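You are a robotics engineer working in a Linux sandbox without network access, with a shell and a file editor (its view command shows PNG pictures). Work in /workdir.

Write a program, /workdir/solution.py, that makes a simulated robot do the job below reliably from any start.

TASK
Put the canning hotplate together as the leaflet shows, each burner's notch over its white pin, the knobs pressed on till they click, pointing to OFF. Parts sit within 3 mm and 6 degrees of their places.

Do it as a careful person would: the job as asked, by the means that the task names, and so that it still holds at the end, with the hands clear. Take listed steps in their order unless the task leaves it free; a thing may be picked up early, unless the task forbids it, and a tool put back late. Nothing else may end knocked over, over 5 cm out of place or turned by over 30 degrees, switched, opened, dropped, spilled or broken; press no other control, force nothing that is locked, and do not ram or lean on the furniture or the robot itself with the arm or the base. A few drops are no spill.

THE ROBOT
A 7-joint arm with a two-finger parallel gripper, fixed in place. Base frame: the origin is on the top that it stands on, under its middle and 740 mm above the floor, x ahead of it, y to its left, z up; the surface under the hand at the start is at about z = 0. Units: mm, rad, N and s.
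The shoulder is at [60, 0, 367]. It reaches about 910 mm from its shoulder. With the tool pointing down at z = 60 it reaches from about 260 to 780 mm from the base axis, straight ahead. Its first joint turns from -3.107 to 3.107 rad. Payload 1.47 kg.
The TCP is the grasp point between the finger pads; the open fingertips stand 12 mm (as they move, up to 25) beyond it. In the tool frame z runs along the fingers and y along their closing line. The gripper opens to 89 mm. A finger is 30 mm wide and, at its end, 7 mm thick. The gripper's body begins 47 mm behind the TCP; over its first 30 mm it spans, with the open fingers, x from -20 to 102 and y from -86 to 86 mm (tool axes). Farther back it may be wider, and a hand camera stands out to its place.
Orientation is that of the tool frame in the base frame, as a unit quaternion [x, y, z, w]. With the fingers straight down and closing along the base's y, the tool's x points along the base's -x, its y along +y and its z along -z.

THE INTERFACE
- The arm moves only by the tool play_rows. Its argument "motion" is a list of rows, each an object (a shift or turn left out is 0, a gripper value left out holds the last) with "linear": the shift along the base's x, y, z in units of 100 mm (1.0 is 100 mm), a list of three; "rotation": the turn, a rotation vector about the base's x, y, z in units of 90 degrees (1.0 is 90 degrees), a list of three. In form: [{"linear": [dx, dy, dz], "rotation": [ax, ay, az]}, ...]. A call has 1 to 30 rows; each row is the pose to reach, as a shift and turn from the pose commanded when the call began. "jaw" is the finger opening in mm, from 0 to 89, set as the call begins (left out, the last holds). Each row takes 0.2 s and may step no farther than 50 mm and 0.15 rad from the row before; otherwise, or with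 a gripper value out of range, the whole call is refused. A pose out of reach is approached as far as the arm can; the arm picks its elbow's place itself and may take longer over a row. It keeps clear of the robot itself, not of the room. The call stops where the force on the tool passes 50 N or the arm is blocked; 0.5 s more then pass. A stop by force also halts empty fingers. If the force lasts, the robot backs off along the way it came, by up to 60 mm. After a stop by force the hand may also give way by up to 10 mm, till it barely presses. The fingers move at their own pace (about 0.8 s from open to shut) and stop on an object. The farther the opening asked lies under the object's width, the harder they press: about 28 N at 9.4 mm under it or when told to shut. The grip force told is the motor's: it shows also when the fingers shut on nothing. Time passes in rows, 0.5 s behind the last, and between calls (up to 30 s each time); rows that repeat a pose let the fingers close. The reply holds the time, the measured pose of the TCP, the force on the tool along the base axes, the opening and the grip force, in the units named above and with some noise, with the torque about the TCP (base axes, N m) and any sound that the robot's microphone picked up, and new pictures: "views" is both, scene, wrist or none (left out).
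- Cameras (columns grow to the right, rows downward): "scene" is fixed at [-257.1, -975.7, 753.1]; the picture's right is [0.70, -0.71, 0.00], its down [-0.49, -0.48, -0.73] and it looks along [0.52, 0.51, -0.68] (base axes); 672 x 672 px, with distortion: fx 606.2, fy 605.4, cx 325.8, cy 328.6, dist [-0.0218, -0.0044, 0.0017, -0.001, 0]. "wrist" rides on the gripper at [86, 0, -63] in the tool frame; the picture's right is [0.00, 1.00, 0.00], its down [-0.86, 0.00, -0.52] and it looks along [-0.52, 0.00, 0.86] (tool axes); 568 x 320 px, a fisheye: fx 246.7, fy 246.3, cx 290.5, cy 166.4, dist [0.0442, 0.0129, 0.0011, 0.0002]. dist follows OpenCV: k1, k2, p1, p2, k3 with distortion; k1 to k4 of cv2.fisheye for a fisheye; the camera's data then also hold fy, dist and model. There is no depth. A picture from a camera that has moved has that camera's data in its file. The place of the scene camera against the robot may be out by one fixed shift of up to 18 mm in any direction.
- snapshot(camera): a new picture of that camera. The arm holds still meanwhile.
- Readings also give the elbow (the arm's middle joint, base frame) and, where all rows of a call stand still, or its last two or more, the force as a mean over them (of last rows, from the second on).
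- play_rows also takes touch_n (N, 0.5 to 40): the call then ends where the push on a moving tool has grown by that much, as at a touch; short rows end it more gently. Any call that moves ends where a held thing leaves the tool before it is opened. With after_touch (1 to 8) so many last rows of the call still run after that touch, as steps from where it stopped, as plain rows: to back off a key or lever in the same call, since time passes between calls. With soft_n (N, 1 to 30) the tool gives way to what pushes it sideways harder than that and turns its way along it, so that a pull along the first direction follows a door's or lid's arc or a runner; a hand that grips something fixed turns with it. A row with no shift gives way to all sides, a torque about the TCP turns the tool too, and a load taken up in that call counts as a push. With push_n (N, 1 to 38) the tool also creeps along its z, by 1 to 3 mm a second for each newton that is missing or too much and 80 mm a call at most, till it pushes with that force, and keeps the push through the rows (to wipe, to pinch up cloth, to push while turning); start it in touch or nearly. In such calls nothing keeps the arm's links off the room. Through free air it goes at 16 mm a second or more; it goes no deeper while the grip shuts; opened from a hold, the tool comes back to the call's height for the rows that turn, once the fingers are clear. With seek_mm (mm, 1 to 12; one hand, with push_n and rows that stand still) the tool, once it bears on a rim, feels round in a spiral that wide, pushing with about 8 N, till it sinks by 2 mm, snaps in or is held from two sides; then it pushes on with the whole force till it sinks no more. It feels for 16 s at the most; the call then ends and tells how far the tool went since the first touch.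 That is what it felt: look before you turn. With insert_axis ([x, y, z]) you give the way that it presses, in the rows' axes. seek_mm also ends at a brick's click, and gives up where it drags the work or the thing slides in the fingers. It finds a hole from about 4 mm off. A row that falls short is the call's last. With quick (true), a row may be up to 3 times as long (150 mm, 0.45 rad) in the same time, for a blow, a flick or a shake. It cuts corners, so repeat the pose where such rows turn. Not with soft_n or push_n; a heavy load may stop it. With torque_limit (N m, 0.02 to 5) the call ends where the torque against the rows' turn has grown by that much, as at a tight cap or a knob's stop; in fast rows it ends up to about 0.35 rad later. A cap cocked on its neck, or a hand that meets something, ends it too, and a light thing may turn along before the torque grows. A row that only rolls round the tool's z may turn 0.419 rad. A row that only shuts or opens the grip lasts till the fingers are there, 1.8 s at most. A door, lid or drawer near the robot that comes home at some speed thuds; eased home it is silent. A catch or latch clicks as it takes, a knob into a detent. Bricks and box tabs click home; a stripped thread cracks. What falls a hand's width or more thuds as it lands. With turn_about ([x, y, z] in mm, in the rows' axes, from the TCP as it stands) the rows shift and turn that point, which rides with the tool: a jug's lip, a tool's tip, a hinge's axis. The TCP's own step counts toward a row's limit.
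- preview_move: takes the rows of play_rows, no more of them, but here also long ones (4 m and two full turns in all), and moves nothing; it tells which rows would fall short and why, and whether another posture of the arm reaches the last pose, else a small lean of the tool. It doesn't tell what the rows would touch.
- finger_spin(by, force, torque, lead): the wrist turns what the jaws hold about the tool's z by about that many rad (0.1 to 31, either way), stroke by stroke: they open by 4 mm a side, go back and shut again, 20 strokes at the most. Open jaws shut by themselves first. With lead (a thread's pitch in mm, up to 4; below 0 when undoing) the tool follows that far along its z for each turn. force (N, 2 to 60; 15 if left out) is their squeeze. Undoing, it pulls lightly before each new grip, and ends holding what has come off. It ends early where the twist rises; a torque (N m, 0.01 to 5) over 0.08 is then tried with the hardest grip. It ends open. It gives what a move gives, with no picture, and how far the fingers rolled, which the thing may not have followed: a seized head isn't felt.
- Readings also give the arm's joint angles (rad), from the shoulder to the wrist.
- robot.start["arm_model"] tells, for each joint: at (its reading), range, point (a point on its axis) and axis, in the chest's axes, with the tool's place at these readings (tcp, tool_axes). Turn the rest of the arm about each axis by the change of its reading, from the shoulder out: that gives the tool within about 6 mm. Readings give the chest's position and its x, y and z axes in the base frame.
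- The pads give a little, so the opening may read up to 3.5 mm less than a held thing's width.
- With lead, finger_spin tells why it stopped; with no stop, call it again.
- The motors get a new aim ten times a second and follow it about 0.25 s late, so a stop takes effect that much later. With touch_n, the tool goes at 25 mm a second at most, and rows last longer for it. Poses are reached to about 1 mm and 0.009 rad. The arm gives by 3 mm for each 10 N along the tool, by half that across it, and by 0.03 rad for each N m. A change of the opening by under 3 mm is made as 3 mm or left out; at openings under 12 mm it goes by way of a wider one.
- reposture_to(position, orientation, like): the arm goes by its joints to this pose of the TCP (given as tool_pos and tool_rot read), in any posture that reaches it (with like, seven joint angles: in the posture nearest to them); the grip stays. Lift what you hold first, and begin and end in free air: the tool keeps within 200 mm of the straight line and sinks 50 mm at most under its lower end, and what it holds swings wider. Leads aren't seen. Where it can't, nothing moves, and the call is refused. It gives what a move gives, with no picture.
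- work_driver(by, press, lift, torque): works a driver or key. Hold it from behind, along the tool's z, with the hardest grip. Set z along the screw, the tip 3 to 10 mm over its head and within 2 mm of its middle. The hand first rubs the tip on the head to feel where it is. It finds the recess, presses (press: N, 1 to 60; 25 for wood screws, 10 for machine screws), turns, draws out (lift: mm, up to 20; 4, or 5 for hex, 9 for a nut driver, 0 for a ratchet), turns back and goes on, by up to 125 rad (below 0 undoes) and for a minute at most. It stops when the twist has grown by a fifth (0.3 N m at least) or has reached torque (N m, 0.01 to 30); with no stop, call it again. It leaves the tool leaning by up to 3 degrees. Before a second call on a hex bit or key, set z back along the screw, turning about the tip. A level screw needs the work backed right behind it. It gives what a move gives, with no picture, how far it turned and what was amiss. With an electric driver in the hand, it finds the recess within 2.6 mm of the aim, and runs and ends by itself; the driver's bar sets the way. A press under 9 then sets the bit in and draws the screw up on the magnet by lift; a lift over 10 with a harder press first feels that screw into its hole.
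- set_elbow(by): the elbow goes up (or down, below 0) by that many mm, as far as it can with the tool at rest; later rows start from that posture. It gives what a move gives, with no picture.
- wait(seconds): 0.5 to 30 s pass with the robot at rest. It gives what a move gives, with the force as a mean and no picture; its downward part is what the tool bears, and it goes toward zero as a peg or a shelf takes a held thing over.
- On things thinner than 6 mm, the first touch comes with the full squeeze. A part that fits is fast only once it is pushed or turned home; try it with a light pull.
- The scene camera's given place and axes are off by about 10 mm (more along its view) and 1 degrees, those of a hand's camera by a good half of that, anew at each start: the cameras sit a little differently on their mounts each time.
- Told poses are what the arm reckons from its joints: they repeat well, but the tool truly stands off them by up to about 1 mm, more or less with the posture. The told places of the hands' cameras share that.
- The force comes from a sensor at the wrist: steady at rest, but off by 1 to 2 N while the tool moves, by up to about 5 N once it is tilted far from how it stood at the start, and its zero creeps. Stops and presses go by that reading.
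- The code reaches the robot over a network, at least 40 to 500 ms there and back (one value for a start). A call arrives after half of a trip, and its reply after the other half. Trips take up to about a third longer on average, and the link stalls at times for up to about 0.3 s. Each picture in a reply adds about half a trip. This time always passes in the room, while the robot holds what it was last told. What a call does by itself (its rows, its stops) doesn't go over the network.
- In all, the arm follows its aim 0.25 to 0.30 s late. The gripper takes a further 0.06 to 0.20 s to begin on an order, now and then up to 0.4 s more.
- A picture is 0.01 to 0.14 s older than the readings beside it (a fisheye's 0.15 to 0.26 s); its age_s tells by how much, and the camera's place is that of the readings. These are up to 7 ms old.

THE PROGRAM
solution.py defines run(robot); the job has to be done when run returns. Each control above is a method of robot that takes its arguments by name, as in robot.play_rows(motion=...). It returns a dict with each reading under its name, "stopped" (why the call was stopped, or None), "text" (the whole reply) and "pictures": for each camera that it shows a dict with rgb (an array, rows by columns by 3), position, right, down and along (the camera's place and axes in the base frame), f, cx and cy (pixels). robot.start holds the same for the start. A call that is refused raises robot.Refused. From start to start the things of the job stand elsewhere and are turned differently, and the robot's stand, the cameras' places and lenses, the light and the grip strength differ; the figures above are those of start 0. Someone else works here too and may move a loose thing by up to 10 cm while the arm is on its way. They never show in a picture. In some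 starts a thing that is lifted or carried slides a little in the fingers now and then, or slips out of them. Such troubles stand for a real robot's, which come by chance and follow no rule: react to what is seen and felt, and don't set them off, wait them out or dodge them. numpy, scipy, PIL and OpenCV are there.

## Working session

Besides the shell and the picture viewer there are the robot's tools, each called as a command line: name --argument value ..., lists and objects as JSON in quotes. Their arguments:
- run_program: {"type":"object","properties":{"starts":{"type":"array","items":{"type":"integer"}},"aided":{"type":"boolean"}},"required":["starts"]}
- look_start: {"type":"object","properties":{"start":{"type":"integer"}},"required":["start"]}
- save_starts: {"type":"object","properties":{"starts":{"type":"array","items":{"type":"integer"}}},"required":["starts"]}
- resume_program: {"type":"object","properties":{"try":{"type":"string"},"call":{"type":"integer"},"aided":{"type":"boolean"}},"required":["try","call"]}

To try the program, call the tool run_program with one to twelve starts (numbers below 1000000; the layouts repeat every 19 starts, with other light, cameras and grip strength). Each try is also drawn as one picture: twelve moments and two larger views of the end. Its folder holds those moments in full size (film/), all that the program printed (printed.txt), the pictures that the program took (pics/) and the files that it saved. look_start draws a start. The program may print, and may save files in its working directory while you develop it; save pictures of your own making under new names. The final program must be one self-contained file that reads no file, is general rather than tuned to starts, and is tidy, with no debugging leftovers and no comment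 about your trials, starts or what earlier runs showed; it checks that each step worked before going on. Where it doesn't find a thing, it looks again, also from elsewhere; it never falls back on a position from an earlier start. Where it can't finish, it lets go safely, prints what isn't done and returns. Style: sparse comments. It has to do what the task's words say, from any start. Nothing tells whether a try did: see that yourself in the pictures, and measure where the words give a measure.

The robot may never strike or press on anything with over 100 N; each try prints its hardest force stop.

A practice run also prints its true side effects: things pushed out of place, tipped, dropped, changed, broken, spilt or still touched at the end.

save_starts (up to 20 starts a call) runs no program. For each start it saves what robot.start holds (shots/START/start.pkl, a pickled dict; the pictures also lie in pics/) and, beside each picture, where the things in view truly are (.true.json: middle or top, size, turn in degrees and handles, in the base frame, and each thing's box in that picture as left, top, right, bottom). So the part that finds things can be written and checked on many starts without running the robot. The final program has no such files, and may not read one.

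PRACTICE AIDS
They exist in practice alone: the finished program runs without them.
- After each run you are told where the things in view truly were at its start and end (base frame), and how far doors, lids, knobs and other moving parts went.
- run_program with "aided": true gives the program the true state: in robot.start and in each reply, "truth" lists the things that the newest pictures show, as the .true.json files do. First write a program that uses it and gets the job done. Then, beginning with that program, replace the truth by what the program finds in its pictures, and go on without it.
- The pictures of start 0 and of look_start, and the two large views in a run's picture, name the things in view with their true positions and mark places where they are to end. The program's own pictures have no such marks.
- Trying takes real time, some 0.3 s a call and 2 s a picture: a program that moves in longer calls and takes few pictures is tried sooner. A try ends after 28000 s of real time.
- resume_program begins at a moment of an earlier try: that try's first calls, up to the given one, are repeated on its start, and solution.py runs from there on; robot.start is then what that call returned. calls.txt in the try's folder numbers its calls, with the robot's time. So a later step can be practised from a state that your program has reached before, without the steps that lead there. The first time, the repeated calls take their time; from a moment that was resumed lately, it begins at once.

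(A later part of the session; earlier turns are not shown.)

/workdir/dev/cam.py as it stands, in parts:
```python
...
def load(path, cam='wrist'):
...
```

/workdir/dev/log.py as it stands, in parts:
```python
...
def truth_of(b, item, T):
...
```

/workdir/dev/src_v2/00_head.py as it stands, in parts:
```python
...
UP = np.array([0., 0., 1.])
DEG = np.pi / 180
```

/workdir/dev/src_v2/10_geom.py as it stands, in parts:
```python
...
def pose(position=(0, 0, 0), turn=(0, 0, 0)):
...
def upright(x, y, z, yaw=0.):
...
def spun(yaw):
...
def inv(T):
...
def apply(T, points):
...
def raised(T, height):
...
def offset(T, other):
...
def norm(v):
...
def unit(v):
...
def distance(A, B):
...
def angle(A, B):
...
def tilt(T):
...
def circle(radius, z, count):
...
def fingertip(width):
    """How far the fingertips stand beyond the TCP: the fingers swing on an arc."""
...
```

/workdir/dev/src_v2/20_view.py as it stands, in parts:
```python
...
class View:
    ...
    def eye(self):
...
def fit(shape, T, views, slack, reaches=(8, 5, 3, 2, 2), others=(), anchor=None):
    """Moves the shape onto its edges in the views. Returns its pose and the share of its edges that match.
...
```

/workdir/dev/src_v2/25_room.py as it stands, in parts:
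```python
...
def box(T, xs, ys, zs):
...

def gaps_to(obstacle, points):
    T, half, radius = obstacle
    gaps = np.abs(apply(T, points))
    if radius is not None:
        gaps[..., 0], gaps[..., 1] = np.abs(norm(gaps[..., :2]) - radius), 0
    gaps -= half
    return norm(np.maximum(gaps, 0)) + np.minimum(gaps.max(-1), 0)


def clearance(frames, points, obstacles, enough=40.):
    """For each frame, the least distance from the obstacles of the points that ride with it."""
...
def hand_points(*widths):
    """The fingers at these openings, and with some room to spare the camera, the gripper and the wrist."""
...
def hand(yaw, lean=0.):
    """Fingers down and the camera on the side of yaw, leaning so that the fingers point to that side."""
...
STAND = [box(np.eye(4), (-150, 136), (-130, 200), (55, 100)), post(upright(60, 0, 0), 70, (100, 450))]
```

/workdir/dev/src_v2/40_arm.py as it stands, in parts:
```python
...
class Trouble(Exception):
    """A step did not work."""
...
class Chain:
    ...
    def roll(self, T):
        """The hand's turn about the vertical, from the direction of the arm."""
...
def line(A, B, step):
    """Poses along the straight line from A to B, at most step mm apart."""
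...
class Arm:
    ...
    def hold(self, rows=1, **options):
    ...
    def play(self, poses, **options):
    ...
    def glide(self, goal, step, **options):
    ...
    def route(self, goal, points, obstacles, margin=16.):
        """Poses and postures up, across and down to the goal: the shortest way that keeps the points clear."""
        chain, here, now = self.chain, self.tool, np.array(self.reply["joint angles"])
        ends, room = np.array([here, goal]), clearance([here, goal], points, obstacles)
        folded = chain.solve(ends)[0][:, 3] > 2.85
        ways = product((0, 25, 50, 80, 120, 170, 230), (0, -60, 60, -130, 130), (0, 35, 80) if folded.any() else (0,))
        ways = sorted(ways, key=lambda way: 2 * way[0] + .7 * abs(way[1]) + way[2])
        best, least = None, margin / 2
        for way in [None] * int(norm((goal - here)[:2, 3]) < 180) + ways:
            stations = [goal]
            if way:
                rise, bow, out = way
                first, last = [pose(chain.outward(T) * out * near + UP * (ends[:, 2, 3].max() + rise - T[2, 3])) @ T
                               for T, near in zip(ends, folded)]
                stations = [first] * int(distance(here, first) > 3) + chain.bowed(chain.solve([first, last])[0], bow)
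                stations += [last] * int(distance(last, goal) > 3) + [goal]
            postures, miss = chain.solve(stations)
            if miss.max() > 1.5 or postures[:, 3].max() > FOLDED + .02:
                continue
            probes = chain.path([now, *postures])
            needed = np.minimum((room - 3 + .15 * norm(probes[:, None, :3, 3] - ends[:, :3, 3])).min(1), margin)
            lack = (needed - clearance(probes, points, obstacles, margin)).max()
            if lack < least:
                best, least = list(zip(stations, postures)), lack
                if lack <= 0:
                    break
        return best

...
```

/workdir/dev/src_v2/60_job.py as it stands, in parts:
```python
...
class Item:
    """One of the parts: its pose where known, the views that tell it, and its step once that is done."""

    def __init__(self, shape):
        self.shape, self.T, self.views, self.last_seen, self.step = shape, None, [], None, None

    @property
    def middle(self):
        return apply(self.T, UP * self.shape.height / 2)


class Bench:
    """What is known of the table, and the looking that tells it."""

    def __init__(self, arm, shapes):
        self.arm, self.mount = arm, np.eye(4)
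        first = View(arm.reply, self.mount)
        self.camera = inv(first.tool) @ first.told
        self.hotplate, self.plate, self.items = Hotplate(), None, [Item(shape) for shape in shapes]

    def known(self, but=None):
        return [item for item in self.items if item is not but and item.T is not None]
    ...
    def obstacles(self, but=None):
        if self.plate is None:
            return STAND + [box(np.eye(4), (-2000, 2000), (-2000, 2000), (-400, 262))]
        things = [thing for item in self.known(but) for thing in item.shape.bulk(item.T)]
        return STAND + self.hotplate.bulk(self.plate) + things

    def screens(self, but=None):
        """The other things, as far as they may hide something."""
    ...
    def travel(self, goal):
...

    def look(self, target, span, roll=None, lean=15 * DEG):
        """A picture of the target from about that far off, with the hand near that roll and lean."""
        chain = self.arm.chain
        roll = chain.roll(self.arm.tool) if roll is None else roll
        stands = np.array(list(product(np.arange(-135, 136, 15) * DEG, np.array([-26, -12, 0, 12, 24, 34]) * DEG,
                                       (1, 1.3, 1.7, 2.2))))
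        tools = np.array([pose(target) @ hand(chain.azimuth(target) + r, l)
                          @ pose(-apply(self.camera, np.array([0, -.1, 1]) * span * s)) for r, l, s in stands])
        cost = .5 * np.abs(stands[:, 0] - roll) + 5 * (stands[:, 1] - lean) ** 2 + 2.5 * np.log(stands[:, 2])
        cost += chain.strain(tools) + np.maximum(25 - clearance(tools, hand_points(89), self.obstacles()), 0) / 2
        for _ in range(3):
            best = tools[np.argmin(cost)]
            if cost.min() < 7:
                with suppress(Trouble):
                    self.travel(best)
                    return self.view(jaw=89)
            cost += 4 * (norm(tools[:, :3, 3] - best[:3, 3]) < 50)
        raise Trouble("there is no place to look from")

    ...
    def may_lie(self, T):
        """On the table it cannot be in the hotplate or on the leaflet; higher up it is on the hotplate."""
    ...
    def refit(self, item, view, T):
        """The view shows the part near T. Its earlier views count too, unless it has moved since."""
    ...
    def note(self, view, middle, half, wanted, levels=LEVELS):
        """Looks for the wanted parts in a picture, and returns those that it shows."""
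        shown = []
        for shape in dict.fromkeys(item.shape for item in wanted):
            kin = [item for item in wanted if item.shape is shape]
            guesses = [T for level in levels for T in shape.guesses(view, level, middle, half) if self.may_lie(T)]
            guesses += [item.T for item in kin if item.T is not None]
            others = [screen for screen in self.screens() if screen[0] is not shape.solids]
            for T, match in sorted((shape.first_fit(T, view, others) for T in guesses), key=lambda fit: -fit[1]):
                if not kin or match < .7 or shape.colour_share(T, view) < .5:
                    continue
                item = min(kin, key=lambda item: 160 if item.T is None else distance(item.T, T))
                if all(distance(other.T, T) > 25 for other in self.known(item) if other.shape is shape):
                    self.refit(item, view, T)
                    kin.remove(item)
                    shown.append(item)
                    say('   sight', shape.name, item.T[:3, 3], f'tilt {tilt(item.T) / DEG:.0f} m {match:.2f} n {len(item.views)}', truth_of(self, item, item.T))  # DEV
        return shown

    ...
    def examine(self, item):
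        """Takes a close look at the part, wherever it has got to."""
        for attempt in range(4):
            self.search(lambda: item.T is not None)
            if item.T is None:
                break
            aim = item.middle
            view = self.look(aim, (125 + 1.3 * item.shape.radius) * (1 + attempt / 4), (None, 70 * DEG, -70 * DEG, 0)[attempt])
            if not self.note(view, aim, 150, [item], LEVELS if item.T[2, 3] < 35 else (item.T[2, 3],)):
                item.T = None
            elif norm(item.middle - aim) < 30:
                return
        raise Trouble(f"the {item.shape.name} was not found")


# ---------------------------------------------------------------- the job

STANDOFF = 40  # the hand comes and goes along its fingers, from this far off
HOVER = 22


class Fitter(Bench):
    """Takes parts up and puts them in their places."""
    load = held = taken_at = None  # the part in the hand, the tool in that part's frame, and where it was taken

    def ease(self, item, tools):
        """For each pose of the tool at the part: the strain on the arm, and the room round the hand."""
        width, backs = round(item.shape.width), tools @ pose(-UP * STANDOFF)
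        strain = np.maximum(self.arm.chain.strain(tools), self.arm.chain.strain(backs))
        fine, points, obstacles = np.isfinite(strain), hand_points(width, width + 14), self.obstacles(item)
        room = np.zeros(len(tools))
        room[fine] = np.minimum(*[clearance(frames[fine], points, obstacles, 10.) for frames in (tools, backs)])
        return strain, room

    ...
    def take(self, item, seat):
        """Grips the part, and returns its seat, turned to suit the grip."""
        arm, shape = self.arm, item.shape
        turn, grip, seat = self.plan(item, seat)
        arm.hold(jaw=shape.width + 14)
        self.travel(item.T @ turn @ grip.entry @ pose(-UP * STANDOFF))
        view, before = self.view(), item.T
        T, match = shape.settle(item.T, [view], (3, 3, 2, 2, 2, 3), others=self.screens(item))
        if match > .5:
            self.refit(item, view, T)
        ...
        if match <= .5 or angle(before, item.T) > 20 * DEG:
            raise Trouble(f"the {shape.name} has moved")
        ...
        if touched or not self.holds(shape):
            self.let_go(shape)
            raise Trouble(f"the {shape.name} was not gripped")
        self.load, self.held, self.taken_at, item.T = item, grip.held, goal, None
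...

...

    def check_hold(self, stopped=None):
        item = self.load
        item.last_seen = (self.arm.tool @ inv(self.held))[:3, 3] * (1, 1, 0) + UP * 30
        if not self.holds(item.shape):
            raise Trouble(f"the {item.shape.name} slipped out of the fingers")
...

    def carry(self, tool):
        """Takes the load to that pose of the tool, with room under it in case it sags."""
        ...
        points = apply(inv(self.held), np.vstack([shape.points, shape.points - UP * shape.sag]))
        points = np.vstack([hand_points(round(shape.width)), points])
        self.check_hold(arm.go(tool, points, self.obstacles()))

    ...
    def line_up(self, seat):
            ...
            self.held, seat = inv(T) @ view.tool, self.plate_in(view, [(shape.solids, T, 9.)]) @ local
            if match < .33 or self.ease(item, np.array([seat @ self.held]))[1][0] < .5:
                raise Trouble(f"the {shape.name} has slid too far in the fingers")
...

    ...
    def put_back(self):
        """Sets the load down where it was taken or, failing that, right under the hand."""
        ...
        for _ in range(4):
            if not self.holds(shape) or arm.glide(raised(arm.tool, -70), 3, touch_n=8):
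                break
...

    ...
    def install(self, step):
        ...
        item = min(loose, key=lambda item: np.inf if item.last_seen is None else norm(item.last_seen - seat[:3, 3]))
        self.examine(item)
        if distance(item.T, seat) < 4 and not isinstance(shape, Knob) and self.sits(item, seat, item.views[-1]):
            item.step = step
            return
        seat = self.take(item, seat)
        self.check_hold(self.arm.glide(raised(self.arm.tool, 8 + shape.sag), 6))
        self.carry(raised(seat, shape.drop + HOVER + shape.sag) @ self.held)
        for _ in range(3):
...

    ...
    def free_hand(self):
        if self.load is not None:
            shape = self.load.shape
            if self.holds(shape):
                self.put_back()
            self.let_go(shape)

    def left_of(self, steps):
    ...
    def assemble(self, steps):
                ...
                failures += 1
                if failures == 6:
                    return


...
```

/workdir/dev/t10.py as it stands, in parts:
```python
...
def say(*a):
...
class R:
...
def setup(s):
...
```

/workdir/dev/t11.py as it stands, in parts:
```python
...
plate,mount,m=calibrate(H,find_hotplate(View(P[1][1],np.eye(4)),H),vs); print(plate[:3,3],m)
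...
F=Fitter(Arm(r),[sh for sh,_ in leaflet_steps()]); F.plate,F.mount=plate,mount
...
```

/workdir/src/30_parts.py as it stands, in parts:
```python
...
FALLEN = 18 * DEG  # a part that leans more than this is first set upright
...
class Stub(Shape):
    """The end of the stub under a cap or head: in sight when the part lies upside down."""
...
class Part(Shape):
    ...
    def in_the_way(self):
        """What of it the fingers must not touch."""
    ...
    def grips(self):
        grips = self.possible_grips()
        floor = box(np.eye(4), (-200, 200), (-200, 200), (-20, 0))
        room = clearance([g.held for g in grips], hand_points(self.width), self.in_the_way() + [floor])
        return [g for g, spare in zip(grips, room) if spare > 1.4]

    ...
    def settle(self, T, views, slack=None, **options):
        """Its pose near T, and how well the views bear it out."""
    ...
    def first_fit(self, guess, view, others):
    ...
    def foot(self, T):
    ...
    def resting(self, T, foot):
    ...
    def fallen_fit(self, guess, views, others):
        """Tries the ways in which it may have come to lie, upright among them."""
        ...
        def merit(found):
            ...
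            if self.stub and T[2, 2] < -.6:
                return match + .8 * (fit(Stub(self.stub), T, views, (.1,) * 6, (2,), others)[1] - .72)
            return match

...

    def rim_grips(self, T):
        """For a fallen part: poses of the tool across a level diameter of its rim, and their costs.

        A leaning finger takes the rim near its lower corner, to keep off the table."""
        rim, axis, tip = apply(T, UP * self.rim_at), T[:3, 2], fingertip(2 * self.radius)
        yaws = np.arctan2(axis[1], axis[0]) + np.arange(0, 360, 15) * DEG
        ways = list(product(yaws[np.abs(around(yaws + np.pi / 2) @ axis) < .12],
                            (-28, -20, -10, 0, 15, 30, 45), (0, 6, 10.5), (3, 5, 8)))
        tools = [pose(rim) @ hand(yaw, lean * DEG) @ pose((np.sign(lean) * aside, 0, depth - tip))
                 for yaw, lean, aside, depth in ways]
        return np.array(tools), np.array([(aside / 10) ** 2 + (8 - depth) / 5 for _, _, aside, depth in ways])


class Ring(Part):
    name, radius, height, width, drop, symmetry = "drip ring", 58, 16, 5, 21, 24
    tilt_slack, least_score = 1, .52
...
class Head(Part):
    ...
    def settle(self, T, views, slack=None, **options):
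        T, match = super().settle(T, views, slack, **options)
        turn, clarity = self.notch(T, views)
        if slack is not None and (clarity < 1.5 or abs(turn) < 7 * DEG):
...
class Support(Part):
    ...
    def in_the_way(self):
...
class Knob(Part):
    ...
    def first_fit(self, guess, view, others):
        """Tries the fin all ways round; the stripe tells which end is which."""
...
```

```bash
cd /workdir; python3 - <<'E'
def rep(a,b,n=1):
    global s
    assert s.count(a)==n,(a,s.count(a))
    s=s.replace(a,b)
p='src/30_parts.py'; s=open(p).read()
rep("match + .8 * (fit(Stub(self.stub), T, views, (.1,) * 6, (2,), others)[1] - .72)","match + 1.2 * (fit(Stub(self.stub), T, views, (.1,) * 6, (2,), others)[1] - .68)")
rep('''        floor = box(np.eye(4), (-200, 200), (-200, 200), (-20, 0))
        room = clearance([g.held for g in grips], hand_points(self.width), self.in_the_way() + [floor])
''','''        room = clearance([g.held for g in grips], hand_points(self.width), self.in_the_way() + [floor(0)])
''')
rep('''        T, match = super().settle(T, views, slack, **options)
        turn, clarity''','''        T, match = super().settle(T, views, slack, **options)
        turn, clarity''')
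open(p,'w').write(s)

p='src/25_room.py'; s=open(p).read()
rep('''def gaps_to(''','''def floor(height):
    return box(np.eye(4), (-2000, 2000), (-2000, 2000), (-400, height))


def gaps_to(''')
open(p,'w').write(s)

p='src/60_job.py'; s=open(p).read()
rep('''    """One of the parts: its pose where known, the views that tell it, and its step once that is done."""

    def __init__(self, shape):
        self.shape, self.T, self.views, self.last_seen, self.step = shape, None, [], None, None

    @property
    def middle(self):
        return apply(self.T, UP * self.shape.height / 2)
''','''    """One of the parts: its pose where known, the views that tell it, and its step once that is done.

    home: where it was first taken up. upset: it has been handled or lost, so it may have fallen over."""

    def __init__(self, shape):
        self.shape, self.T, self.views, self.last_seen, self.step = shape, None, [], None, None
        self.home, self.upset = None, False

    @property
    def middle(self):
        return self.shape.middle(self.T)

    @property
    def level(self):
        return self.shape.foot(self.T)[2]

    @property
    def may_have_fallen(self):
        return self.upset and bool(self.shape.rests)
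''')
rep("return STAND + [box(np.eye(4), (-2000, 2000), (-2000, 2000), (-400, 262))]","return STAND + [floor(262)]")
rep('''    def look(self, target, span, roll=None, lean=15 * DEG):
        """A picture of the target from about that far off, with the hand near that roll and lean."""
''','''    def look(self, target, span, roll=None, lean=15 * DEG, unlike=()):
        """A picture of the target from about that far off, near that roll and lean, and unlike those views."""
''')
rep('''        for _ in range(3):
            best = tools[np.argmin(cost)]
''','''        for view in unlike:
            apart = norm(unit((tools @ self.camera)[:, :3, 3] - target) - unit(view.eye - target))
            cost += 2.5 * np.exp(-(apart / .45) ** 2)
        for _ in range(3):
            best = tools[np.argmin(cost)]
''')
rep('''            guesses = [T for level in levels for T in shape.guesses(view, level, middle, half) if self.may_lie(T)]
''','''            fallen = any(item.may_have_fallen for item in kin)
            guesses = [T for z in levels for T in shape.guesses(view, z, middle, half, fallen) if self.may_lie(T)]
''')
rep('''            for T, match in sorted((shape.first_fit(T, view, others) for T in guesses), key=lambda fit: -fit[1]):
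''','''            fits = [shape.fallen_fit(T, [view], others) if fallen else shape.first_fit(T, view, others) for T in guesses]
            for T, match in sorted(fits, key=lambda fit: -fit[1]):
''')
rep('''LEVELS if item.T[2, 3] < 35 else (item.T[2, 3],)):
                item.T = None
''','''LEVELS if item.level < 35 else (item.level,)):
                item.T, item.upset = None, True
''')
rep('''        raise Trouble(f"the {item.shape.name} was not found")

''','''        raise Trouble(f"the {item.shape.name} was not found")

    def study(self, item):
        """Looks at a part from several sides, to tell which way up it lies."""
        views = item.views[-1:]
        for _ in range(2):
            views.append(self.look(item.middle, 125 + 1.3 * item.shape.radius, lean=5 * DEG, unlike=views))
        item.T, match = item.shape.fallen_fit(item.T, views, self.screens(item))
        item.views = views
        say('study', item.shape.name, item.T[:3, 3], f'tilt {tilt(item.T) / DEG:.0f} m {match:.2f}', truth_of(self, item, item.T))  # DEV
        if match < .5:
            item.T = None
            raise Trouble(f"it is not clear how the {item.shape.name} lies")

''')
a=s.index('    def ease('); b=s.index('    def check_hold(')
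s=s[:a]+'''    def ease(self, tools, width, obstacles):
        """For each pose of the tool: how hard it is for the arm and how cramped, and the room round the hand."""
        backs = tools @ pose(-UP * STANDOFF)
        strain = np.maximum(self.arm.chain.strain(tools), self.arm.chain.strain(backs))
        fine, points = np.isfinite(strain), hand_points(round(width), round(width) + 14)
        room = np.zeros(len(tools))
        room[fine] = np.minimum(*[clearance(frames[fine], points, obstacles, 10.) for frames in (tools, backs)])
        return strain + np.where(room > .8, ((10 - room) / 6) ** 2 + 4 * (room < 2), np.inf), room

    def plan(self, item, seat):
        """The easiest grip that serves both where the part lies and at its seat, and how it is then seated."""
        shape, chain = item.shape, self.arm.chain
        turns = np.array([spun(2 * np.pi * k / shape.symmetry) for k in range(shape.symmetry)])

        def costs(T, grips):
            tools = (T @ turns @ np.array(grips)[:, None]).reshape(-1, 4, 4)
            cost = self.ease(tools, shape.width, self.obstacles(item))[0]
            return cost.reshape(len(grips), -1), np.array([chain.roll(T) for T in tools]).reshape(len(grips), -1)

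        taking, roll_from = costs(item.T, [grip.entry for grip in shape.grips])
        putting, roll_to = costs(seat, [grip.held for grip in shape.grips])
        total = taking[:, :, None] + putting[:, None] + .15 * np.abs(roll_from[:, :, None] - roll_to[:, None])
        total += np.array([grip.cost for grip in shape.grips])[:, None, None]
        g, k, n = np.unravel_index(np.argmin(total), total.shape)
        say('plan', shape.name, f'cost {total[g, k, n]:.1f} = {shape.grips[g].cost:.1f} + {taking[g, k]:.1f} + {putting[g, n]:.1f}', 'rolls', round(roll_from[g, k] / DEG), round(roll_to[g, n] / DEG), 'lean', round(180 - tilt(shape.grips[g].entry) / DEG))  # DEV
        if np.isinf(total[g, k, n]):
            raise Trouble(f"there is no way to grip the {shape.name}")
        return turns[k], shape.grips[g], seat @ turns[n]

    def plan_righting(self, item):
        """Where the tool takes a fallen part, and where it lets go: leaning so that the part comes down upright."""
        shape, width, obstacles = item.shape, 2 * item.shape.radius, self.obstacles(item)
        tools, taking = shape.rim_grips(item.T)
        free = clearance(tools, hand_points(width), [floor(item.level)]) > 1.3
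        tools, taking = tools[free], taking[free] + self.ease(tools[free], width, obstacles[:] )[0] / 2
        leans = np.arange(-24, 89, 8) * DEG
        hands = np.array([hand(0, lean) for lean in leans])
        parts = hands @ (inv(tools) @ item.T)[:, None]
        part_low = (parts[..., 2, :3] @ shape.points.T).min(-1) + parts[..., 2, 3]
        low = np.minimum(part_low, (hands[:, 2, :3] @ hand_points(width).T).min(-1) - 2)
        total = taking[:, None] + (np.arccos(parts[..., 2, 2]) / (25 * DEG)) ** 2 + (part_low - low) / 10 + leans ** 2
        spots = [other.home for other in self.items if other.home is not None] + [shape.foot(item.T)]
        spots = [at for at in spots if clearance([pose(at + UP * 25)], circle(width, 0, 16), obstacles)[0] > 3] or spots
        frames = np.array([pose(at, UP * yaw) for at in spots for yaw in np.arange(0, 360, 15) * DEG])
        for k in np.argsort(total.min(0))[:4] if len(tools) else ():
            g = np.argmin(total[:, k])
            releases = frames @ raised(hands[k], -low[g, k])
            putting = self.ease(releases, width, obstacles)[0] + norm(releases[:, :3, 3] - item.middle) / 500
            if np.isfinite(total[g, k] + putting.min()):
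                n = np.argmin(putting)
                say('righting', f'lean {np.degrees(np.arccos(-tools[g][2, 2])):.0f} -> {leans[k] / DEG:.0f} tilt {np.degrees(np.arccos(parts[g, k, 2, 2])):.0f} drop {(part_low - low)[g, k]:.0f} cost {taking[g]:.1f} {total[g, k]:.1f} {putting[n]:.1f}', frames[n][:3, 3])  # DEV
                return tools[g], releases[n], frames[n]
        raise Trouble(f"there is no way to set the {shape.name} upright")

    def holds(self):
        return abs(self.arm.width - self.width + .5) < 3 and self.arm.reply["grasp_force"] > 8

    def come_up(self, goal, width):
        self.width = width
        self.arm.hold(jaw=width + 14)
        self.travel(goal @ pose(-UP * STANDOFF))

    def grasp(self, item, goal, held):
        arm, near, item.upset = self.arm, goal @ pose(-UP * (STANDOFF - 8)), True
        touched = arm.play(line(arm.tool, near, 5) + line(near, goal, 5) + [goal], touch_n=6)
        for opening in () if touched else (self.width - 1, 0):
            arm.hold(jaw=opening)
        say('shut', arm.width, arm.reply['grasp_force'], touched, offset(goal, arm.tool) * [1, 1, 1, 57, 57, 57], arm.reply['ft_force'])  # DEV
        if touched or not self.holds():
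            self.let_go()
            raise Trouble(f"the {item.shape.name} was not gripped")
        self.load, self.held, self.taken_at, item.T = item, held, goal, None
        self.check_hold(arm.glide(raised(arm.tool, 8 + item.shape.sag), 6))

    def take(self, item, seat):
        """Takes the part up, and returns its seat, turned to suit the grip."""
        shape = item.shape
        turn, grip, seat = self.plan(item, seat)
        self.come_up(item.T @ turn @ grip.entry, shape.width)
        view, before = self.view(), item.T
        T, match = shape.settle(item.T, [view], (3, 3, 2, 2, 2, 3), others=self.screens(item))
        if match > .5:
            self.refit(item, view, T)
        say('take', shape.name, item.T[:3, 3], f'tilt {tilt(item.T) / DEG:.1f} m {match:.2f} n {len(item.views)} moved', offset(before, item.T) * [1, 1, 1, 57, 57, 57], truth_of(self, item, item.T))  # DEV
        if match <= .5 or angle(before, item.T) > 20 * DEG:
            raise Trouble(f"the {shape.name} has moved")
        if item.home is None:
            item.home = item.T[:3, 3]
        self.grasp(item, item.T @ turn @ grip.entry, grip.held)
        return seat

    def set_upright(self, item):
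        goal, release, spot = self.plan_righting(item)
        self.come_up(goal, 2 * item.shape.radius)
        self.grasp(item, goal, inv(item.T) @ goal)
        self.carry(raised(release, 25))
        self.arm.glide(release, 3, touch_n=4)
        say('release', offset(release, self.arm.tool), self.arm.reply['ft_force'], truth_of(self, item, self.arm.tool @ inv(self.held)))  # DEV
        item.T, item.views, item.last_seen = spot, [], spot[:3, 3]
        self.let_go()

    def let_go(self):
        self.load = None
        self.arm.hold(jaw=float(min(89, max(self.arm.width, self.width) + 12)))
        self.arm.glide(self.arm.tool @ pose(-UP * STANDOFF), 12)

'''+s[b:]
rep("obstacles[:] )","obstacles)")
rep('''    load = held = taken_at = None  # the part in the hand, the tool in that part's frame, and where it was taken
''','''    load = width = None  # the part in the hand, and its width between the pads
    held = taken_at = None  # the tool in that part's frame, and where it took the part
''')
rep("if not self.holds(item.shape):","if not self.holds():")
rep("hand_points(round(shape.width)), points]","hand_points(round(self.width)), points]")
rep("self.ease(item, np.array([seat @ self.held]))[1][0] < .5","self.ease(np.array([seat @ self.held]), self.width, self.obstacles())[1][0] < .5")
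rep("if not self.holds(shape) or arm.glide","if not self.holds() or arm.glide")
rep('''        seat = self.take(item, seat)
        self.check_hold(self.arm.glide(raised(self.arm.tool, 8 + shape.sag), 6))
''','''        seat = self.take(item, seat)
''')
rep('''        self.examine(item)
        if distance(item.T, seat) < 4''','''        self.examine(item)
        if item.may_have_fallen:
            self.study(item)
            if tilt(item.T) > FALLEN:
                self.set_upright(item)
                raise Trouble(f"the {shape.name} had fallen over")
        if distance(item.T, seat) < 4''')
rep('''        self.let_go(shape)
        if not self.sits''','''        self.let_go()
        if not self.sits''')
rep('''            shape = self.load.shape
            if self.holds(shape):
                self.put_back()
            self.let_go(shape)
''','''            if self.holds():
                self.put_back()
            self.let_go()
''')
rep("if failures == 6:","if failures == 8:")
open(p,'w').write(s)
E
dev/build.sh; cat dev/t10.py | head -60
```

```text
1533 solution.py
# offline planner test on all layouts, from the true poses
from lib import *
import lib, json, time
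def say(*a):
    if '-v' in sys.argv: print('     ',*a)
    elif a[0]=='plan': OUT.append(a[2].split()[1]+'/'+str(a[-1]))
    else: OUT.append('!'+str(a[0]))
lib.say=say
class R:
    class Refused(Exception): pass
    def set(s,q):
        T=s.C.forward(np.array([q]))[0][0]
        s.r={'tool_pos':T[:3,3],'tool_rot':Rotation.from_matrix(T[:3,:3]).as_quat(),'joint angles':np.array(q),'width':s.w,'stopped':None,'t':0,'text':''}; return s.r
    def reposture_to(s,position,orientation,like):
        s.n+=1; p=s.C.path([np.array(s.r['joint angles']),np.array(like)])[:,:3,3]; u=unit(p[-1]-p[0]); d=p-p[0]
        s.side=max(s.side,norm(d-(d@u)[:,None]*u).max()); s.sink=max(s.sink,min(p[0,2],p[-1,2])-p[:,2].min()); s.top=max(s.top,p[:,2].max())
        return s.set(like)
    def play_rows(s,motion,jaw=None,**k):
        if jaw is not None: s.w=jaw
        T=tool_pose(s.r); row=motion[-1]
        if row and (np.any(row['linear']) or np.any(row['rotation'])):
            T[:3,3]+=np.array(row['linear'])*100; T[:3,:3]=rot(np.array(row['rotation'])*np.pi/2)@T[:3,:3]; q=np.array(s.r['joint angles'])
            for k in range(30):
                now,p,a=[v[0] for v in s.C.forward(q[None])]
                q=q+.3*np.linalg.pinv(np.c_[np.cross(a,now[:3,3]-p)/300,a].T)@np.r_[(T-now)[:3,3]/300,rotvec(T@inv(now))]
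            return s.set(q)
        return s.set(s.r['joint angles'])
def setup(s):
    r=R(); r.start=r.r=pickle.load(open(f'/workdir/shots/{s}/start.pkl','rb')); r.C=Chain(r.start); r.w=89; r.n=r.side=r.sink=r.top=0
    steps=[(x.shape,x.place) for x in leaflet_steps()]; F=Fitter(Arm(r),[sh for sh,_ in steps]); F.view=lambda **k: F.arm.hold(**k)
    tr=json.load(open(f'/workdir/shots/{s}/pics/000_scene.true.json'))['things']
    hp=[t for t in tr if t['name']=='canning hotplate'][0]
    F.arm.glide(raised(F.arm.tool, max(0, 335 - F.arm.tool[2, 3])), 40)
    F.look(r.C.base+around(-45*DEG if s!=4 else 45*DEG,440,60),400,0,24*DEG); OUT.append(f'first({r.n},{r.side:.0f},{r.sink:.0f})')
    F.plate=upright(*hp['centre'][:2],58,(hp['yaw']+90)*DEG)@pose((19.7,0,0))
    for span,roll,lean in ((260, 0, 24), (200, 105, 24), (260, 90, -26), (260, 0, -26), (200, -75, 24), (260, -120, -26)):
        F.look(F.plate[:3,3],span,roll*DEG,lean*DEG)
    for it in F.items:
        c=[t for t in tr if it.shape.name in t['name']]; t=max(c,key=lambda t:t['centre'][1]); tr.remove(t)
        it.T=upright(*t['centre'][:2],t['centre'][2]-it.shape.height/2,(t['yaw']+(-90 if 'head' in t['name'] else 90))*DEG)
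    return F,steps,r
if __name__=='__main__':
  for s in [int(a) for a in sys.argv[1:] if a.isdigit()] or range(19):
    OUT=[]; t0=time.time(); F,steps,r=setup(s); A=F.arm
    for it,(sh,place) in zip(F.items,steps):
        try:
            F.look(it.middle,125+1.3*sh.radius)
            turn,grip,seat=F.plan(it,F.plate@place); A.hold(jaw=sh.width+14)
            F.travel(it.T@turn@grip.entry@pose(-UP*STANDOFF)); A.glide(it.T@turn@grip.entry,5); A.hold(jaw=sh.width); j2=r.r['joint angles'][2]
            F.load,F.held,it.T=it,grip.held,None; A.glide(raised(A.tool,8+sh.sag),6); F.holds=lambda s:True; r.n=r.top=0
            F.carry(raised(seat,sh.drop+HOVER+sh.sag)@grip.held); OUT.append(f'({r.n},{r.top:.0f})')
            A.glide(seat@grip.held,5); it.T=seat; F.let_go(sh)
            if max(abs(j2),abs(r.r['joint angles'][2]))>.6: OUT.append('J2 %.1f %.1f'%(j2,r.r['joint angles'][2]))
        except Trouble as e: OUT.append('!!'+str(e))
        it.T=F.plate@place; it.place=place; F.load=None
    print(s,' '.join(OUT),'side %.0f sink %.0f'%(r.side,r.sink),round(time.time()-t0),flush=True)
```

```bash
cd /workdir/dev; sed -i 's/F.holds=lambda s:True/F.width=sh.width; F.holds=lambda:True/; s/F.let_go(sh)/F.let_go()/' t10.py; cat > f4.py <<'E'
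# offline righting planner test: each part fallen near its home, in all layouts
from t10 import *
import t10, multiprocessing as mp
def job(s):
    out=[]; lib.say=lambda *a: out.append(' '.join(str(x) for x in a)); t10.OUT=[]
    rng=np.random.default_rng(s); F,steps,r=setup(s); A=F.arm; res=[]
    for it,(sh,place) in zip(F.items,steps):
        it.home=it.T[:3,3].copy()
        if sh.rests:
            turn,tip,_=sh.rests[{'s':0,'l':-1,'k':rng.integers(2)}[sh.name[0]] if 'cap' not in sh.name else -1]
            for _ in range(50):
                T=sh.resting(spun(rng.uniform(0,6.3))@pose(turn=(0,tip*DEG,0))@spun(turn*DEG),it.home+np.r_[rng.normal(0,20,2),0])
                if clearance([T],sh.points,[o for o in F.obstacles(it)[:3]+F.obstacles(it)[4:]])[0]>1: break
            it.T=T; out.clear(); t=time.time()
            try:
                F.look(it.middle,125+1.3*sh.radius); F.holds=lambda:True; r.side=r.sink=0
                F.set_upright(it); F.look(it.middle,125+1.3*sh.radius)
                res.append(f'{s} {sh.name} {tip}: '+' | '.join(o for o in out if o[:4] not in ('shut','rele'))+f' side {r.side:.0f} sink {r.sink:.0f} {time.time()-t:.0f}s')
            except Trouble as e: res.append(f'{s} {sh.name} {tip}: !! {e}')
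        it.T=F.plate@place; F.load=None
    return res
if __name__=='__main__':
    lib.truth_of=lambda *a:''
    class D(dict):
        def __missing__(s,k): return 0
    _set=R.set
    def st(s,q): s.r=D(_set(s,q)); return s.r
    R.set=st
    for r in mp.Pool(2).imap(job,[int(a) for a in sys.argv[1:]] or range(19)): print('\n'.join(r),flush=True)
E
time python3 f4.py 0 1 2 3 4 5 2>&1 | cut -c1-200
```

```text
all:1215: RuntimeWarning: invalid value encountered in arccos
all:1215: RuntimeWarning: invalid value encountered in arccos
0 large burner head 180: righting lean 20 -> 80 tilt 80 drop 10 cost 2.1 15.3 0.9 [ 103. -696.    6.] side 57 sink 44 1s
0 small burner head 38: righting lean 15 -> -16 tilt 7 drop 0 cost 0.4 0.5 0.1 [285. -80.   8.] side 3 sink 0 1s
0 large burner cap 180: righting lean 0 -> 88 tilt 92 drop 19 cost 1.8 19.6 1.8 [ 103. -696.    6.] side 68 sink 6 3s
0 small burner cap 180: righting lean 28 -> 80 tilt 72 drop 16 cost 3.1 14.9 1.0 [ 103. -696.    6.] side 57 sink 55 2s
0 knob 93: !! there is no way to set the knob upright
0 knob 118: righting lean 28 -> 72 tilt 18 drop 10 cost 1.1 4.1 0.4 [ 103. -696.    6.] side 100 sink 66 1s
1 large burner head 180: righting lean 10 -> 80 tilt 90 drop 7 cost 1.9 17.5 1.2 [ 162. -759.    8.] side 46 sink 35 2s
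1 small burner head 38: righting lean 28 -> 8 tilt 2 drop 0 cost 0.5 0.5 0.5 [299.93 -32.74   8.  ] side 18 sink 5 1s
1 large burner cap 180: righting lean 28 -> 80 tilt 72 drop 11 cost 3.3 14.7 2.3 [ 162. -759.    8.] side 93 sink 35 12s
1 small burner cap 180: righting lean 0 -> 88 tilt 92 drop 25 cost 0.7 19.1 1.7 [ 162. -759.    8.] side 52 sink 52 2s
1 knob 118: !! there is no way to set the knob upright
1 knob 93: righting lean 45 -> -24 tilt 24 drop 3 cost 0.8 2.2 0.1 [ 101.36 -592.14    6.  ] side 55 sink 36 1s
2 large burner head 180: righting lean 20 -> 80 tilt 80 drop 11 cost 2.1 15.4 1.3 [ 159. -761.    8.] side 46 sink 44 2s
2 small burner head 38: righting lean 15 -> 48 tilt 5 drop 0 cost 1.4 2.1 1.3 [ 159. -761.    8.] side 172 sink 18 2s
2 large burner cap 180: righting lean 28 -> 80 tilt 72 drop 10 cost 2.6 13.9 2.4 [ 159. -761.    8.] side 127 sink 35 3s
2 small burner cap 180: righting lean 20 -> 80 tilt 80 drop 15 cost 2.4 16.2 1.5 [ 159. -761.    8.] side 35 sink 29 2s
2 knob 93: !! there is no way to set the knob upright
2 knob 93: righting lean 28 -> 48 tilt 17 drop 11 cost 0.2 2.4 0.0 [ 140.54 -579.85    8.  ] side 14 sink 13 1s
3 large burner head 180: righting lean 20 -> 80 tilt 80 drop 10 cost 2.1 15.3 1.5 [ 183. -770.    8.] side 66 sink 38 1s
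3 small burner head 38: righting lean 20 -> 16 tilt 2 drop 0 cost 0.5 0.6 0.9 [ 282. -100.    8.] side 4 sink 0 1s
3 large burner cap 180: righting lean 28 -> 80 tilt 72 drop 12 cost 3.0 14.4 2.5 [ 183. -770.    8.] side 91 sink 38 6s
3 small burner cap 180: righting lean 20 -> 80 tilt 80 drop 16 cost 3.0 16.8 1.6 [ 183. -770.    8.] side 47 sink 11 1s
3 knob 93: righting lean 20 -> -24 tilt 89 drop 0 cost 1.4 14.2 0.0 [199.16 -84.     8.  ] side 7 sink 0 2s
3 knob 118: righting lean 20 -> 72 tilt 26 drop 9 cost 0.5 4.0 0.2 [ 175. -588.    8.] side 11 sink 0 2s
4 large burner head 180: righting lean 20 -> 80 tilt 80 drop 11 cost 2.4 15.6 1.4 [ 189. -281.    8.] side 26 sink 25 1s
4 small burner head 38: righting lean 45 -> 8 tilt 1 drop 0 cost 0.0 0.0 0.0 [336.9  412.53   8.  ] side 95 sink 50 2s
4 large burner cap 180: righting lean 28 -> 80 tilt 72 drop 10 cost 2.1 13.4 0.3 [337. 425.   8.] side 37 sink 36 1s
4 small burner cap 180: righting lean 0 -> 88 tilt 92 drop 25 cost 4.0 22.4 1.3 [337. 425.   8.] side 44 sink 0 3s
4 knob 93: righting lean 0 -> 72 tilt 21 drop 10 cost 0.6 3.8 0.4 [337. 425.   8.] side 42 sink 42 1s
4 knob 93: righting lean 28 -> 48 tilt 17 drop 11 cost 0.0 2.3 1.0 [ 349. -133.    8.] side 19 sink 10 1s
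5 large burner head 180: righting lean 20 -> 80 tilt 80 drop 11 cost 2.1 15.4 1.6 [ 184. -769.    8.] side 49 sink 38 2s
5 small burner head 38: righting lean 10 -> 24 tilt 4 drop 0 cost 0.1 0.3 1.0 [290.19 -41.05   8.  ] side 2 sink 0 1s
5 large burner cap 180: righting lean 20 -> 80 tilt 80 drop 10 cost 2.4 15.5 2.6 [ 184. -769.    8.] side 127 sink 39 3s
5 small burner cap 180: righting lean 28 -> 80 tilt 72 drop 16 cost 5.3 17.1 1.6 [ 184. -769.    8.] side 31 sink 20 2s
5 knob 118: !! there is no way to set the knob upright
5 knob 93: righting lean 45 -> -24 tilt 24 drop 3 cost 0.6 2.0 0.0 [ 165.41 -611.76    8.  ] side 50 sink 39 1s
real	0m43.397s
user	1m16.070s
sys	0m1.212s
```

```bash
cd /workdir; python3 - <<'E'
def rep(a,b,n=1):
    global s
    assert s.count(a)==n,(a,s.count(a))
    s=s.replace(a,b)
p='src/60_job.py'; s=open(p).read()
rep('''        total = taking[:, None] + (np.arccos(parts[..., 2, 2]) / (25 * DEG)) ** 2 + (part_low - low) / 10 + leans ** 2
''','''        tips, drops = np.degrees(np.arccos(np.clip(parts[..., 2, 2], -1, 1))), part_low - low
        on_edge = 12 + np.abs(tips - 86) / 4 + drops / 2  # a disc can be stood on its edge, and then be taken anew
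        total = taking[:, None] + leans ** 2 + np.where(tips < 74, (tips / 25) ** 2 + drops / 10, on_edge)
''')
rep('''tilt {np.degrees(np.arccos(parts[g, k, 2, 2])):.0f} drop {(part_low - low)[g, k]:.0f}''','''tilt {tips[g, k]:.0f} drop {drops[g, k]:.0f}''')
rep('''        raise Trouble(f"there is no way to set the {shape.name} upright")''','''        say('no righting', item.middle, len(tools), np.isfinite(taking).sum(), np.isfinite(self.arm.chain.strain(tools)).sum(), self.ease(tools, width, obstacles)[1].max())  # DEV
        raise Trouble(f"there is no way to set the {shape.name} upright")''')
open(p,'w').write(s)
E
cd dev; sed -i "s/!! {e}')/!! {e} {out}')/" f4.py;  time python3 f4.py 2>&1 > /tmp/f4.txt; grep '!!' /tmp/f4.txt | cut -c1-200; grep -v '!!' /tmp/f4.txt | awk '{$1="";print}' | sed -E 's/cost.*//' | sort | uniq -c | sort -k2,4 -k1,1nr | awk '{print}' | grep -E 'cap|large' | head -50
```

```text
all:1227: RuntimeWarning: invalid value encountered in arccos
0 knob 93: !! there is no way to set the knob upright ['no righting [165.35 -90.89  24.51] 124 0 30 0.0']
1 knob 118: !! there is no way to set the knob upright ['no righting [191.98 -79.21  18.99] 122 0 24 0.0']
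2 knob 93: !! there is no way to set the knob upright ['no righting [178.02 -69.09  24.51] 124 0 18 0.0']
5 knob 118: !! there is no way to set the knob upright ['no righting [145.36 -81.67  18.99] 122 0 12 0.0']
8 small burner head 38: !! there is no way to set the small burner head upright ['no righting [ 272.22 -123.14   22.24] 126 0 61 0.0']
8 knob 118: !! there is no way to set the knob upright ['no righting [192.21 -80.85  18.99] 122 0 27 0.0']
9 knob 93: !! there is no way to set the knob upright ['no righting [ 183.72 -110.45   24.51] 124 0 26 0.0']
10 knob 93: !! there is no way to set the knob upright ['no righting [176.46 -71.48  24.51] 124 0 34 0.0']
11 small burner head 38: !! there is no way to set the small burner head upright ['no righting [ 300.45 -101.61   22.24] 126 0 104 0.0']
13 knob 93: !! there is no way to set the knob upright ['no righting [170.12  12.65  24.51] 124 0 15 0.0']
14 knob 93: !! there is no way to set the knob upright ['no righting [182.29 -90.24  24.51] 124 0 18 0.0']
15 knob 118: !! there is no way to set the knob upright ['no righting [190.66 -46.79  18.99] 122 0 38 0.0']
      9  large burner cap 180: righting lean 28 -> 80 tilt 72 drop 10 
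      3  large burner cap 180: righting lean 0 -> 80 tilt 100 drop 0 
      3  large burner cap 180: righting lean 28 -> 80 tilt 72 drop 11 
      2  large burner cap 180: righting lean 10 -> 72 tilt 98 drop 0 
      1  large burner cap 180: righting lean 20 -> 88 tilt 72 drop 30 
      1  large burner cap 180: righting lean 28 -> 80 tilt 72 drop 12 
     12  large burner head 180: righting lean 20 -> 88 tilt 72 drop 30 
      4  large burner head 180: righting lean 20 -> 88 tilt 72 drop 31 
      1  large burner head 180: righting lean 0 -> 80 tilt 100 drop 0 
      1  large burner head 180: righting lean 10 -> 72 tilt 98 drop 0 
      1  large burner head 180: righting lean 20 -> 72 tilt 88 drop 0 
      9  small burner cap 180: righting lean 28 -> 80 tilt 72 drop 16 
      5  small burner cap 180: righting lean 20 -> 88 tilt 72 drop 36 
      3  small burner cap 180: righting lean 0 -> 72 tilt 108 drop 0 
      2  small burner cap 180: righting lean 10 -> 72 tilt 98 drop 0 
real	1m53.476s
user	3m38.878s
sys	0m2.766s
```

```bash
cd /workdir; python3 - <<'E'
def rep(a,b,n=1):
    global s
    assert s.count(a)==n,(a,s.count(a))
    s=s.replace(a,b)
p='src/30_parts.py'; s=open(p).read()
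a=s.index('    def rim_grips('); b=s.index('class Ring(')
s=s[:a]+'''    def rim_grips(self, T):
        """For a fallen part: poses of the tool across its rim that keep off the ground, and their costs.

        A leaning finger takes the rim near its lower corner."""
        rim, axis, width = apply(T, UP * self.rim_at), T[:3, 2], 2 * self.radius
        ways = list(product((0, np.pi), (-28, -20, -10, 0, 15, 30, 45, 60), (0, 6, 10.5), (1, 3, 5, 8)))
        level = [hand(np.arctan2(axis[1], axis[0]) + side, lean * DEG)
                 @ pose((np.sign(lean) * aside, 0, depth - fingertip(width))) for side, lean, aside, depth in ways]
        tools = np.vstack([pose(rim, axis * turn * DEG) @ level for turn in range(-90, 90, 10)])
        costs = np.tile([(aside / 10) ** 2 + (8 - depth) ** 2 / 25 for *_, aside, depth in ways], 18)
        free = clearance(tools, hand_points(width, width + 14), [floor(self.foot(T)[2])]) > 1.3
        return tools[free], costs[free]


'''+s[b:]
open(p,'w').write(s)
p='src/60_job.py'; s=open(p).read()
rep('''        free = clearance(tools, hand_points(width), [floor(item.level)]) > 1.3
        tools, taking = tools[free], taking[free] + self.ease(tools[free], width, obstacles)[0] / 2
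''','''        taking += self.ease(tools, width, obstacles)[0] / 2
''')
rep(''' if len(tools) else ():''',''':''')
open(p,'w').write(s)
E
cd dev;  time python3 f4.py 2>/dev/null > /tmp/f4.txt; grep '!!' /tmp/f4.txt | cut -c1-200;  grep -E 'knob|small burner head' /tmp/f4.txt | grep -v '!!' | sed -E 's/righting //; s/\[.*\]//' | cut -c1-120
```

```text
5 knob 118: !! there is no way to set the knob upright ['no righting [145.36 -81.67  18.99] 678 0 128 0.0']
15 knob 118: !! the arm did not get there (there is no free way) ['righting lean 60 -> -24 tilt 34 drop 3 cost 1.3 3.7 0.3 [ 115. -695.    7.]', 'NO ROUTE', 'NO ROUTE', 'NO ROUTE']
0 small burner head 38: lean 16 -> -16 tilt 7 drop 0 cost 0.0 0.2 0.1  side 2 sink 0 3s
0 knob 93: lean 30 -> -24 tilt 69 drop 0 cost 2.3 10.1 0.2  side 19 sink 3 2s
0 knob 118: lean 60 -> -24 tilt 34 drop 3 cost 1.0 3.4 0.4  side 54 sink 50 3s
1 small burner head 38: lean 15 -> 24 tilt 4 drop 0 cost 0.1 0.3 1.0  side 4 sink 0 3s
1 knob 118: lean 21 -> 72 tilt 36 drop 5 cost 2.1 6.3 1.3  side 84 sink 27 10s
1 knob 93: lean 60 -> -16 tilt 17 drop 3 cost 0.8 1.7 0.1  side 21 sink 7 2s
2 small burner head 38: lean 6 -> -24 tilt 14 drop 0 cost 1.0 1.5 0.2  side 10 sink 7 3s
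2 knob 93: lean 31 -> 72 tilt 51 drop 0 cost 0.9 6.7 1.2  side 25 sink 23 3s
2 knob 93: lean 28 -> 48 tilt 17 drop 11 cost 0.2 2.4 0.0  side 14 sink 13 3s
3 small burner head 38: lean 15 -> 24 tilt 4 drop 0 cost 0.0 0.2 1.0  side 8 sink 0 3s
3 knob 93: lean 20 -> 72 tilt 21 drop 9 cost 0.4 3.5 1.6  side 28 sink 27 4s
3 knob 118: lean 22 -> 72 tilt 26 drop 8 cost 0.4 3.8 0.2  side 13 sink 1 4s
4 small burner head 38: lean 30 -> -8 tilt 0 drop 0 cost 0.0 0.0 0.0  side 25 sink 25 3s
4 knob 93: lean 14 -> 64 tilt 19 drop 11 cost 0.1 3.0 0.3  side 72 sink 62 4s
4 knob 93: lean 61 -> -16 tilt 17 drop 5 cost 1.1 2.1 0.0  side 14 sink 12 4s
5 small burner head 38: lean 15 -> 24 tilt 4 drop 0 cost 0.0 0.2 1.0  side 2 sink 0 3s
5 knob 93: lean 60 -> -16 tilt 17 drop 3 cost 0.4 1.2 0.0  side 63 sink 49 2s
6 small burner head 38: lean 28 -> 8 tilt 2 drop 0 cost 0.0 0.0 0.9  side 24 sink 5 2s
6 knob 93: lean 31 -> 72 tilt 51 drop 2 cost 1.4 7.4 1.4  side 28 sink 27 3s
6 knob 93: lean 30 -> -24 tilt 39 drop 2 cost 0.4 3.2 0.0  side 48 sink 36 3s
7 small burner head 38: lean 12 -> 32 tilt 6 drop 0 cost 0.1 0.4 1.0  side 34 sink 0 4s
7 knob 93: lean 35 -> 80 tilt 43 drop 4 cost 1.7 7.0 1.2  side 30 sink 26 4s
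7 knob 118: lean 20 -> 72 tilt 26 drop 8 cost 0.6 4.0 0.4  side 87 sink 69 3s
8 small burner head 38: lean 18 -> 32 tilt 6 drop 0 cost 0.4 0.8 1.0  side 55 sink 5 4s
8 knob 118: lean 46 -> -24 tilt 49 drop 1 cost 1.8 5.9 0.0  side 10 sink 3 3s
8 knob 118: lean 28 -> 72 tilt 18 drop 11 cost 0.2 3.3 0.3  side 115 sink 114 3s
9 small burner head 38: lean 16 -> -16 tilt 7 drop 0 cost 0.5 0.6 0.3  side 14 sink 5 2s
9 knob 93: lean 20 -> 72 tilt 21 drop 9 cost 0.8 4.0 1.6  | NO ROUTE side 80 sink 7 12s
9 knob 93: lean 45 -> -24 tilt 24 drop 3 cost 0.4 1.8 0.0  side 45 sink 38 3s
10 small burner head 38: lean 12 -> 32 tilt 6 drop 0 cost 0.3 0.7 1.0  side 32 sink 0 4s
10 knob 93: lean 30 -> 72 tilt 21 drop 8 cost 2.4 5.5 1.3  side 78 sink 37 10s
10 knob 118: lean 60 -> -24 tilt 34 drop 3 cost 1.0 3.4 0.4  side 83 sink 70 2s
11 small burner head 38: lean 24 -> 32 tilt 6 drop 0 cost 1.5 1.9 1.0  side 37 sink 0 4s
11 knob 118: lean 14 -> 72 tilt 36 drop 12 cost 1.0 5.9 1.5  side 60 sink 29 5s
11 knob 93: lean 45 -> -24 tilt 24 drop 3 cost 0.4 1.8 0.0  side 11 sink 11 3s
12 small burner head 38: lean 15 -> 24 tilt 4 drop 0 cost 0.1 0.3 0.6  side 19 sink 0 2s
12 knob 93: lean 14 -> 64 tilt 19 drop 11 cost 0.2 3.1 0.9  side 20 sink 19 4s
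12 knob 118: lean 28 -> 72 tilt 18 drop 11 cost 0.0 3.2 0.3  side 15 sink 0 3s
13 small burner head 38: lean 15 -> 24 tilt 4 drop 0 cost 0.0 0.2 1.0  side 4 sink 0 2s
13 knob 93: lean 49 -> -24 tilt 24 drop 5 cost 5.3 6.9 0.2  side 25 sink 7 2s
13 knob 118: lean 28 -> 72 tilt 18 drop 11 cost 0.1 3.2 0.1  side 109 sink 83 3s
14 small burner head 38: lean 12 -> 32 tilt 6 drop 0 cost 0.7 1.1 1.0  side 54 sink 0 3s
14 knob 93: lean 18 -> 72 tilt 36 drop 6 cost 1.2 5.5 1.7  side 21 sink 3 3s
14 knob 93: lean 20 -> 56 tilt 17 drop 11 cost 0.0 2.5 0.3  side 71 sink 68 3s
15 small burner head 38: lean 12 -> -24 tilt 24 drop 0 cost 0.3 1.4 0.1  side 20 sink 1 2s
15 knob 118: lean 63 -> -24 tilt 34 drop 3 cost 2.4 4.7 0.2  side 10 sink 1 2s
16 small burner head 38: lean 12 -> 32 tilt 6 drop 0 cost 0.1 0.5 1.0  side 56 sink 0 4s
16 knob 118: lean 18 -> 72 tilt 46 drop 4 cost 0.9 6.2 1.1  side 24 sink 22 2s
16 knob 93: lean 46 -> -24 tilt 24 drop 5 cost 0.8 2.5 0.0  side 65 sink 60 4s
17 small burner head 38: lean 28 -> 8 tilt 2 drop 0 cost 0.2 0.2 0.8  side 13 sink 4 2s
17 knob 93: lean 61 -> -16 tilt 17 drop 5 cost 1.2 2.2 0.2  side 20 sink 11 4s
17 knob 93: lean 60 -> -16 tilt 17 drop 8 cost 0.7 2.0 0.4  side 14 sink 6 4s
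18 small burner head 38: lean 20 -> 16 tilt 2 drop 0 cost 0.0 0.1 0.1  side 17 sink 0 2s
18 knob 93: lean 28 -> 48 tilt 17 drop 11 cost 0.0 2.2 1.1  side 12 sink 11 3s
18 knob 93: lean 28 -> 48 tilt 17 drop 11 cost 0.0 2.2 0.0  side 14 sink 14 3s
real	3m38.778s
user	6m19.926s
sys	0m29.746s
```

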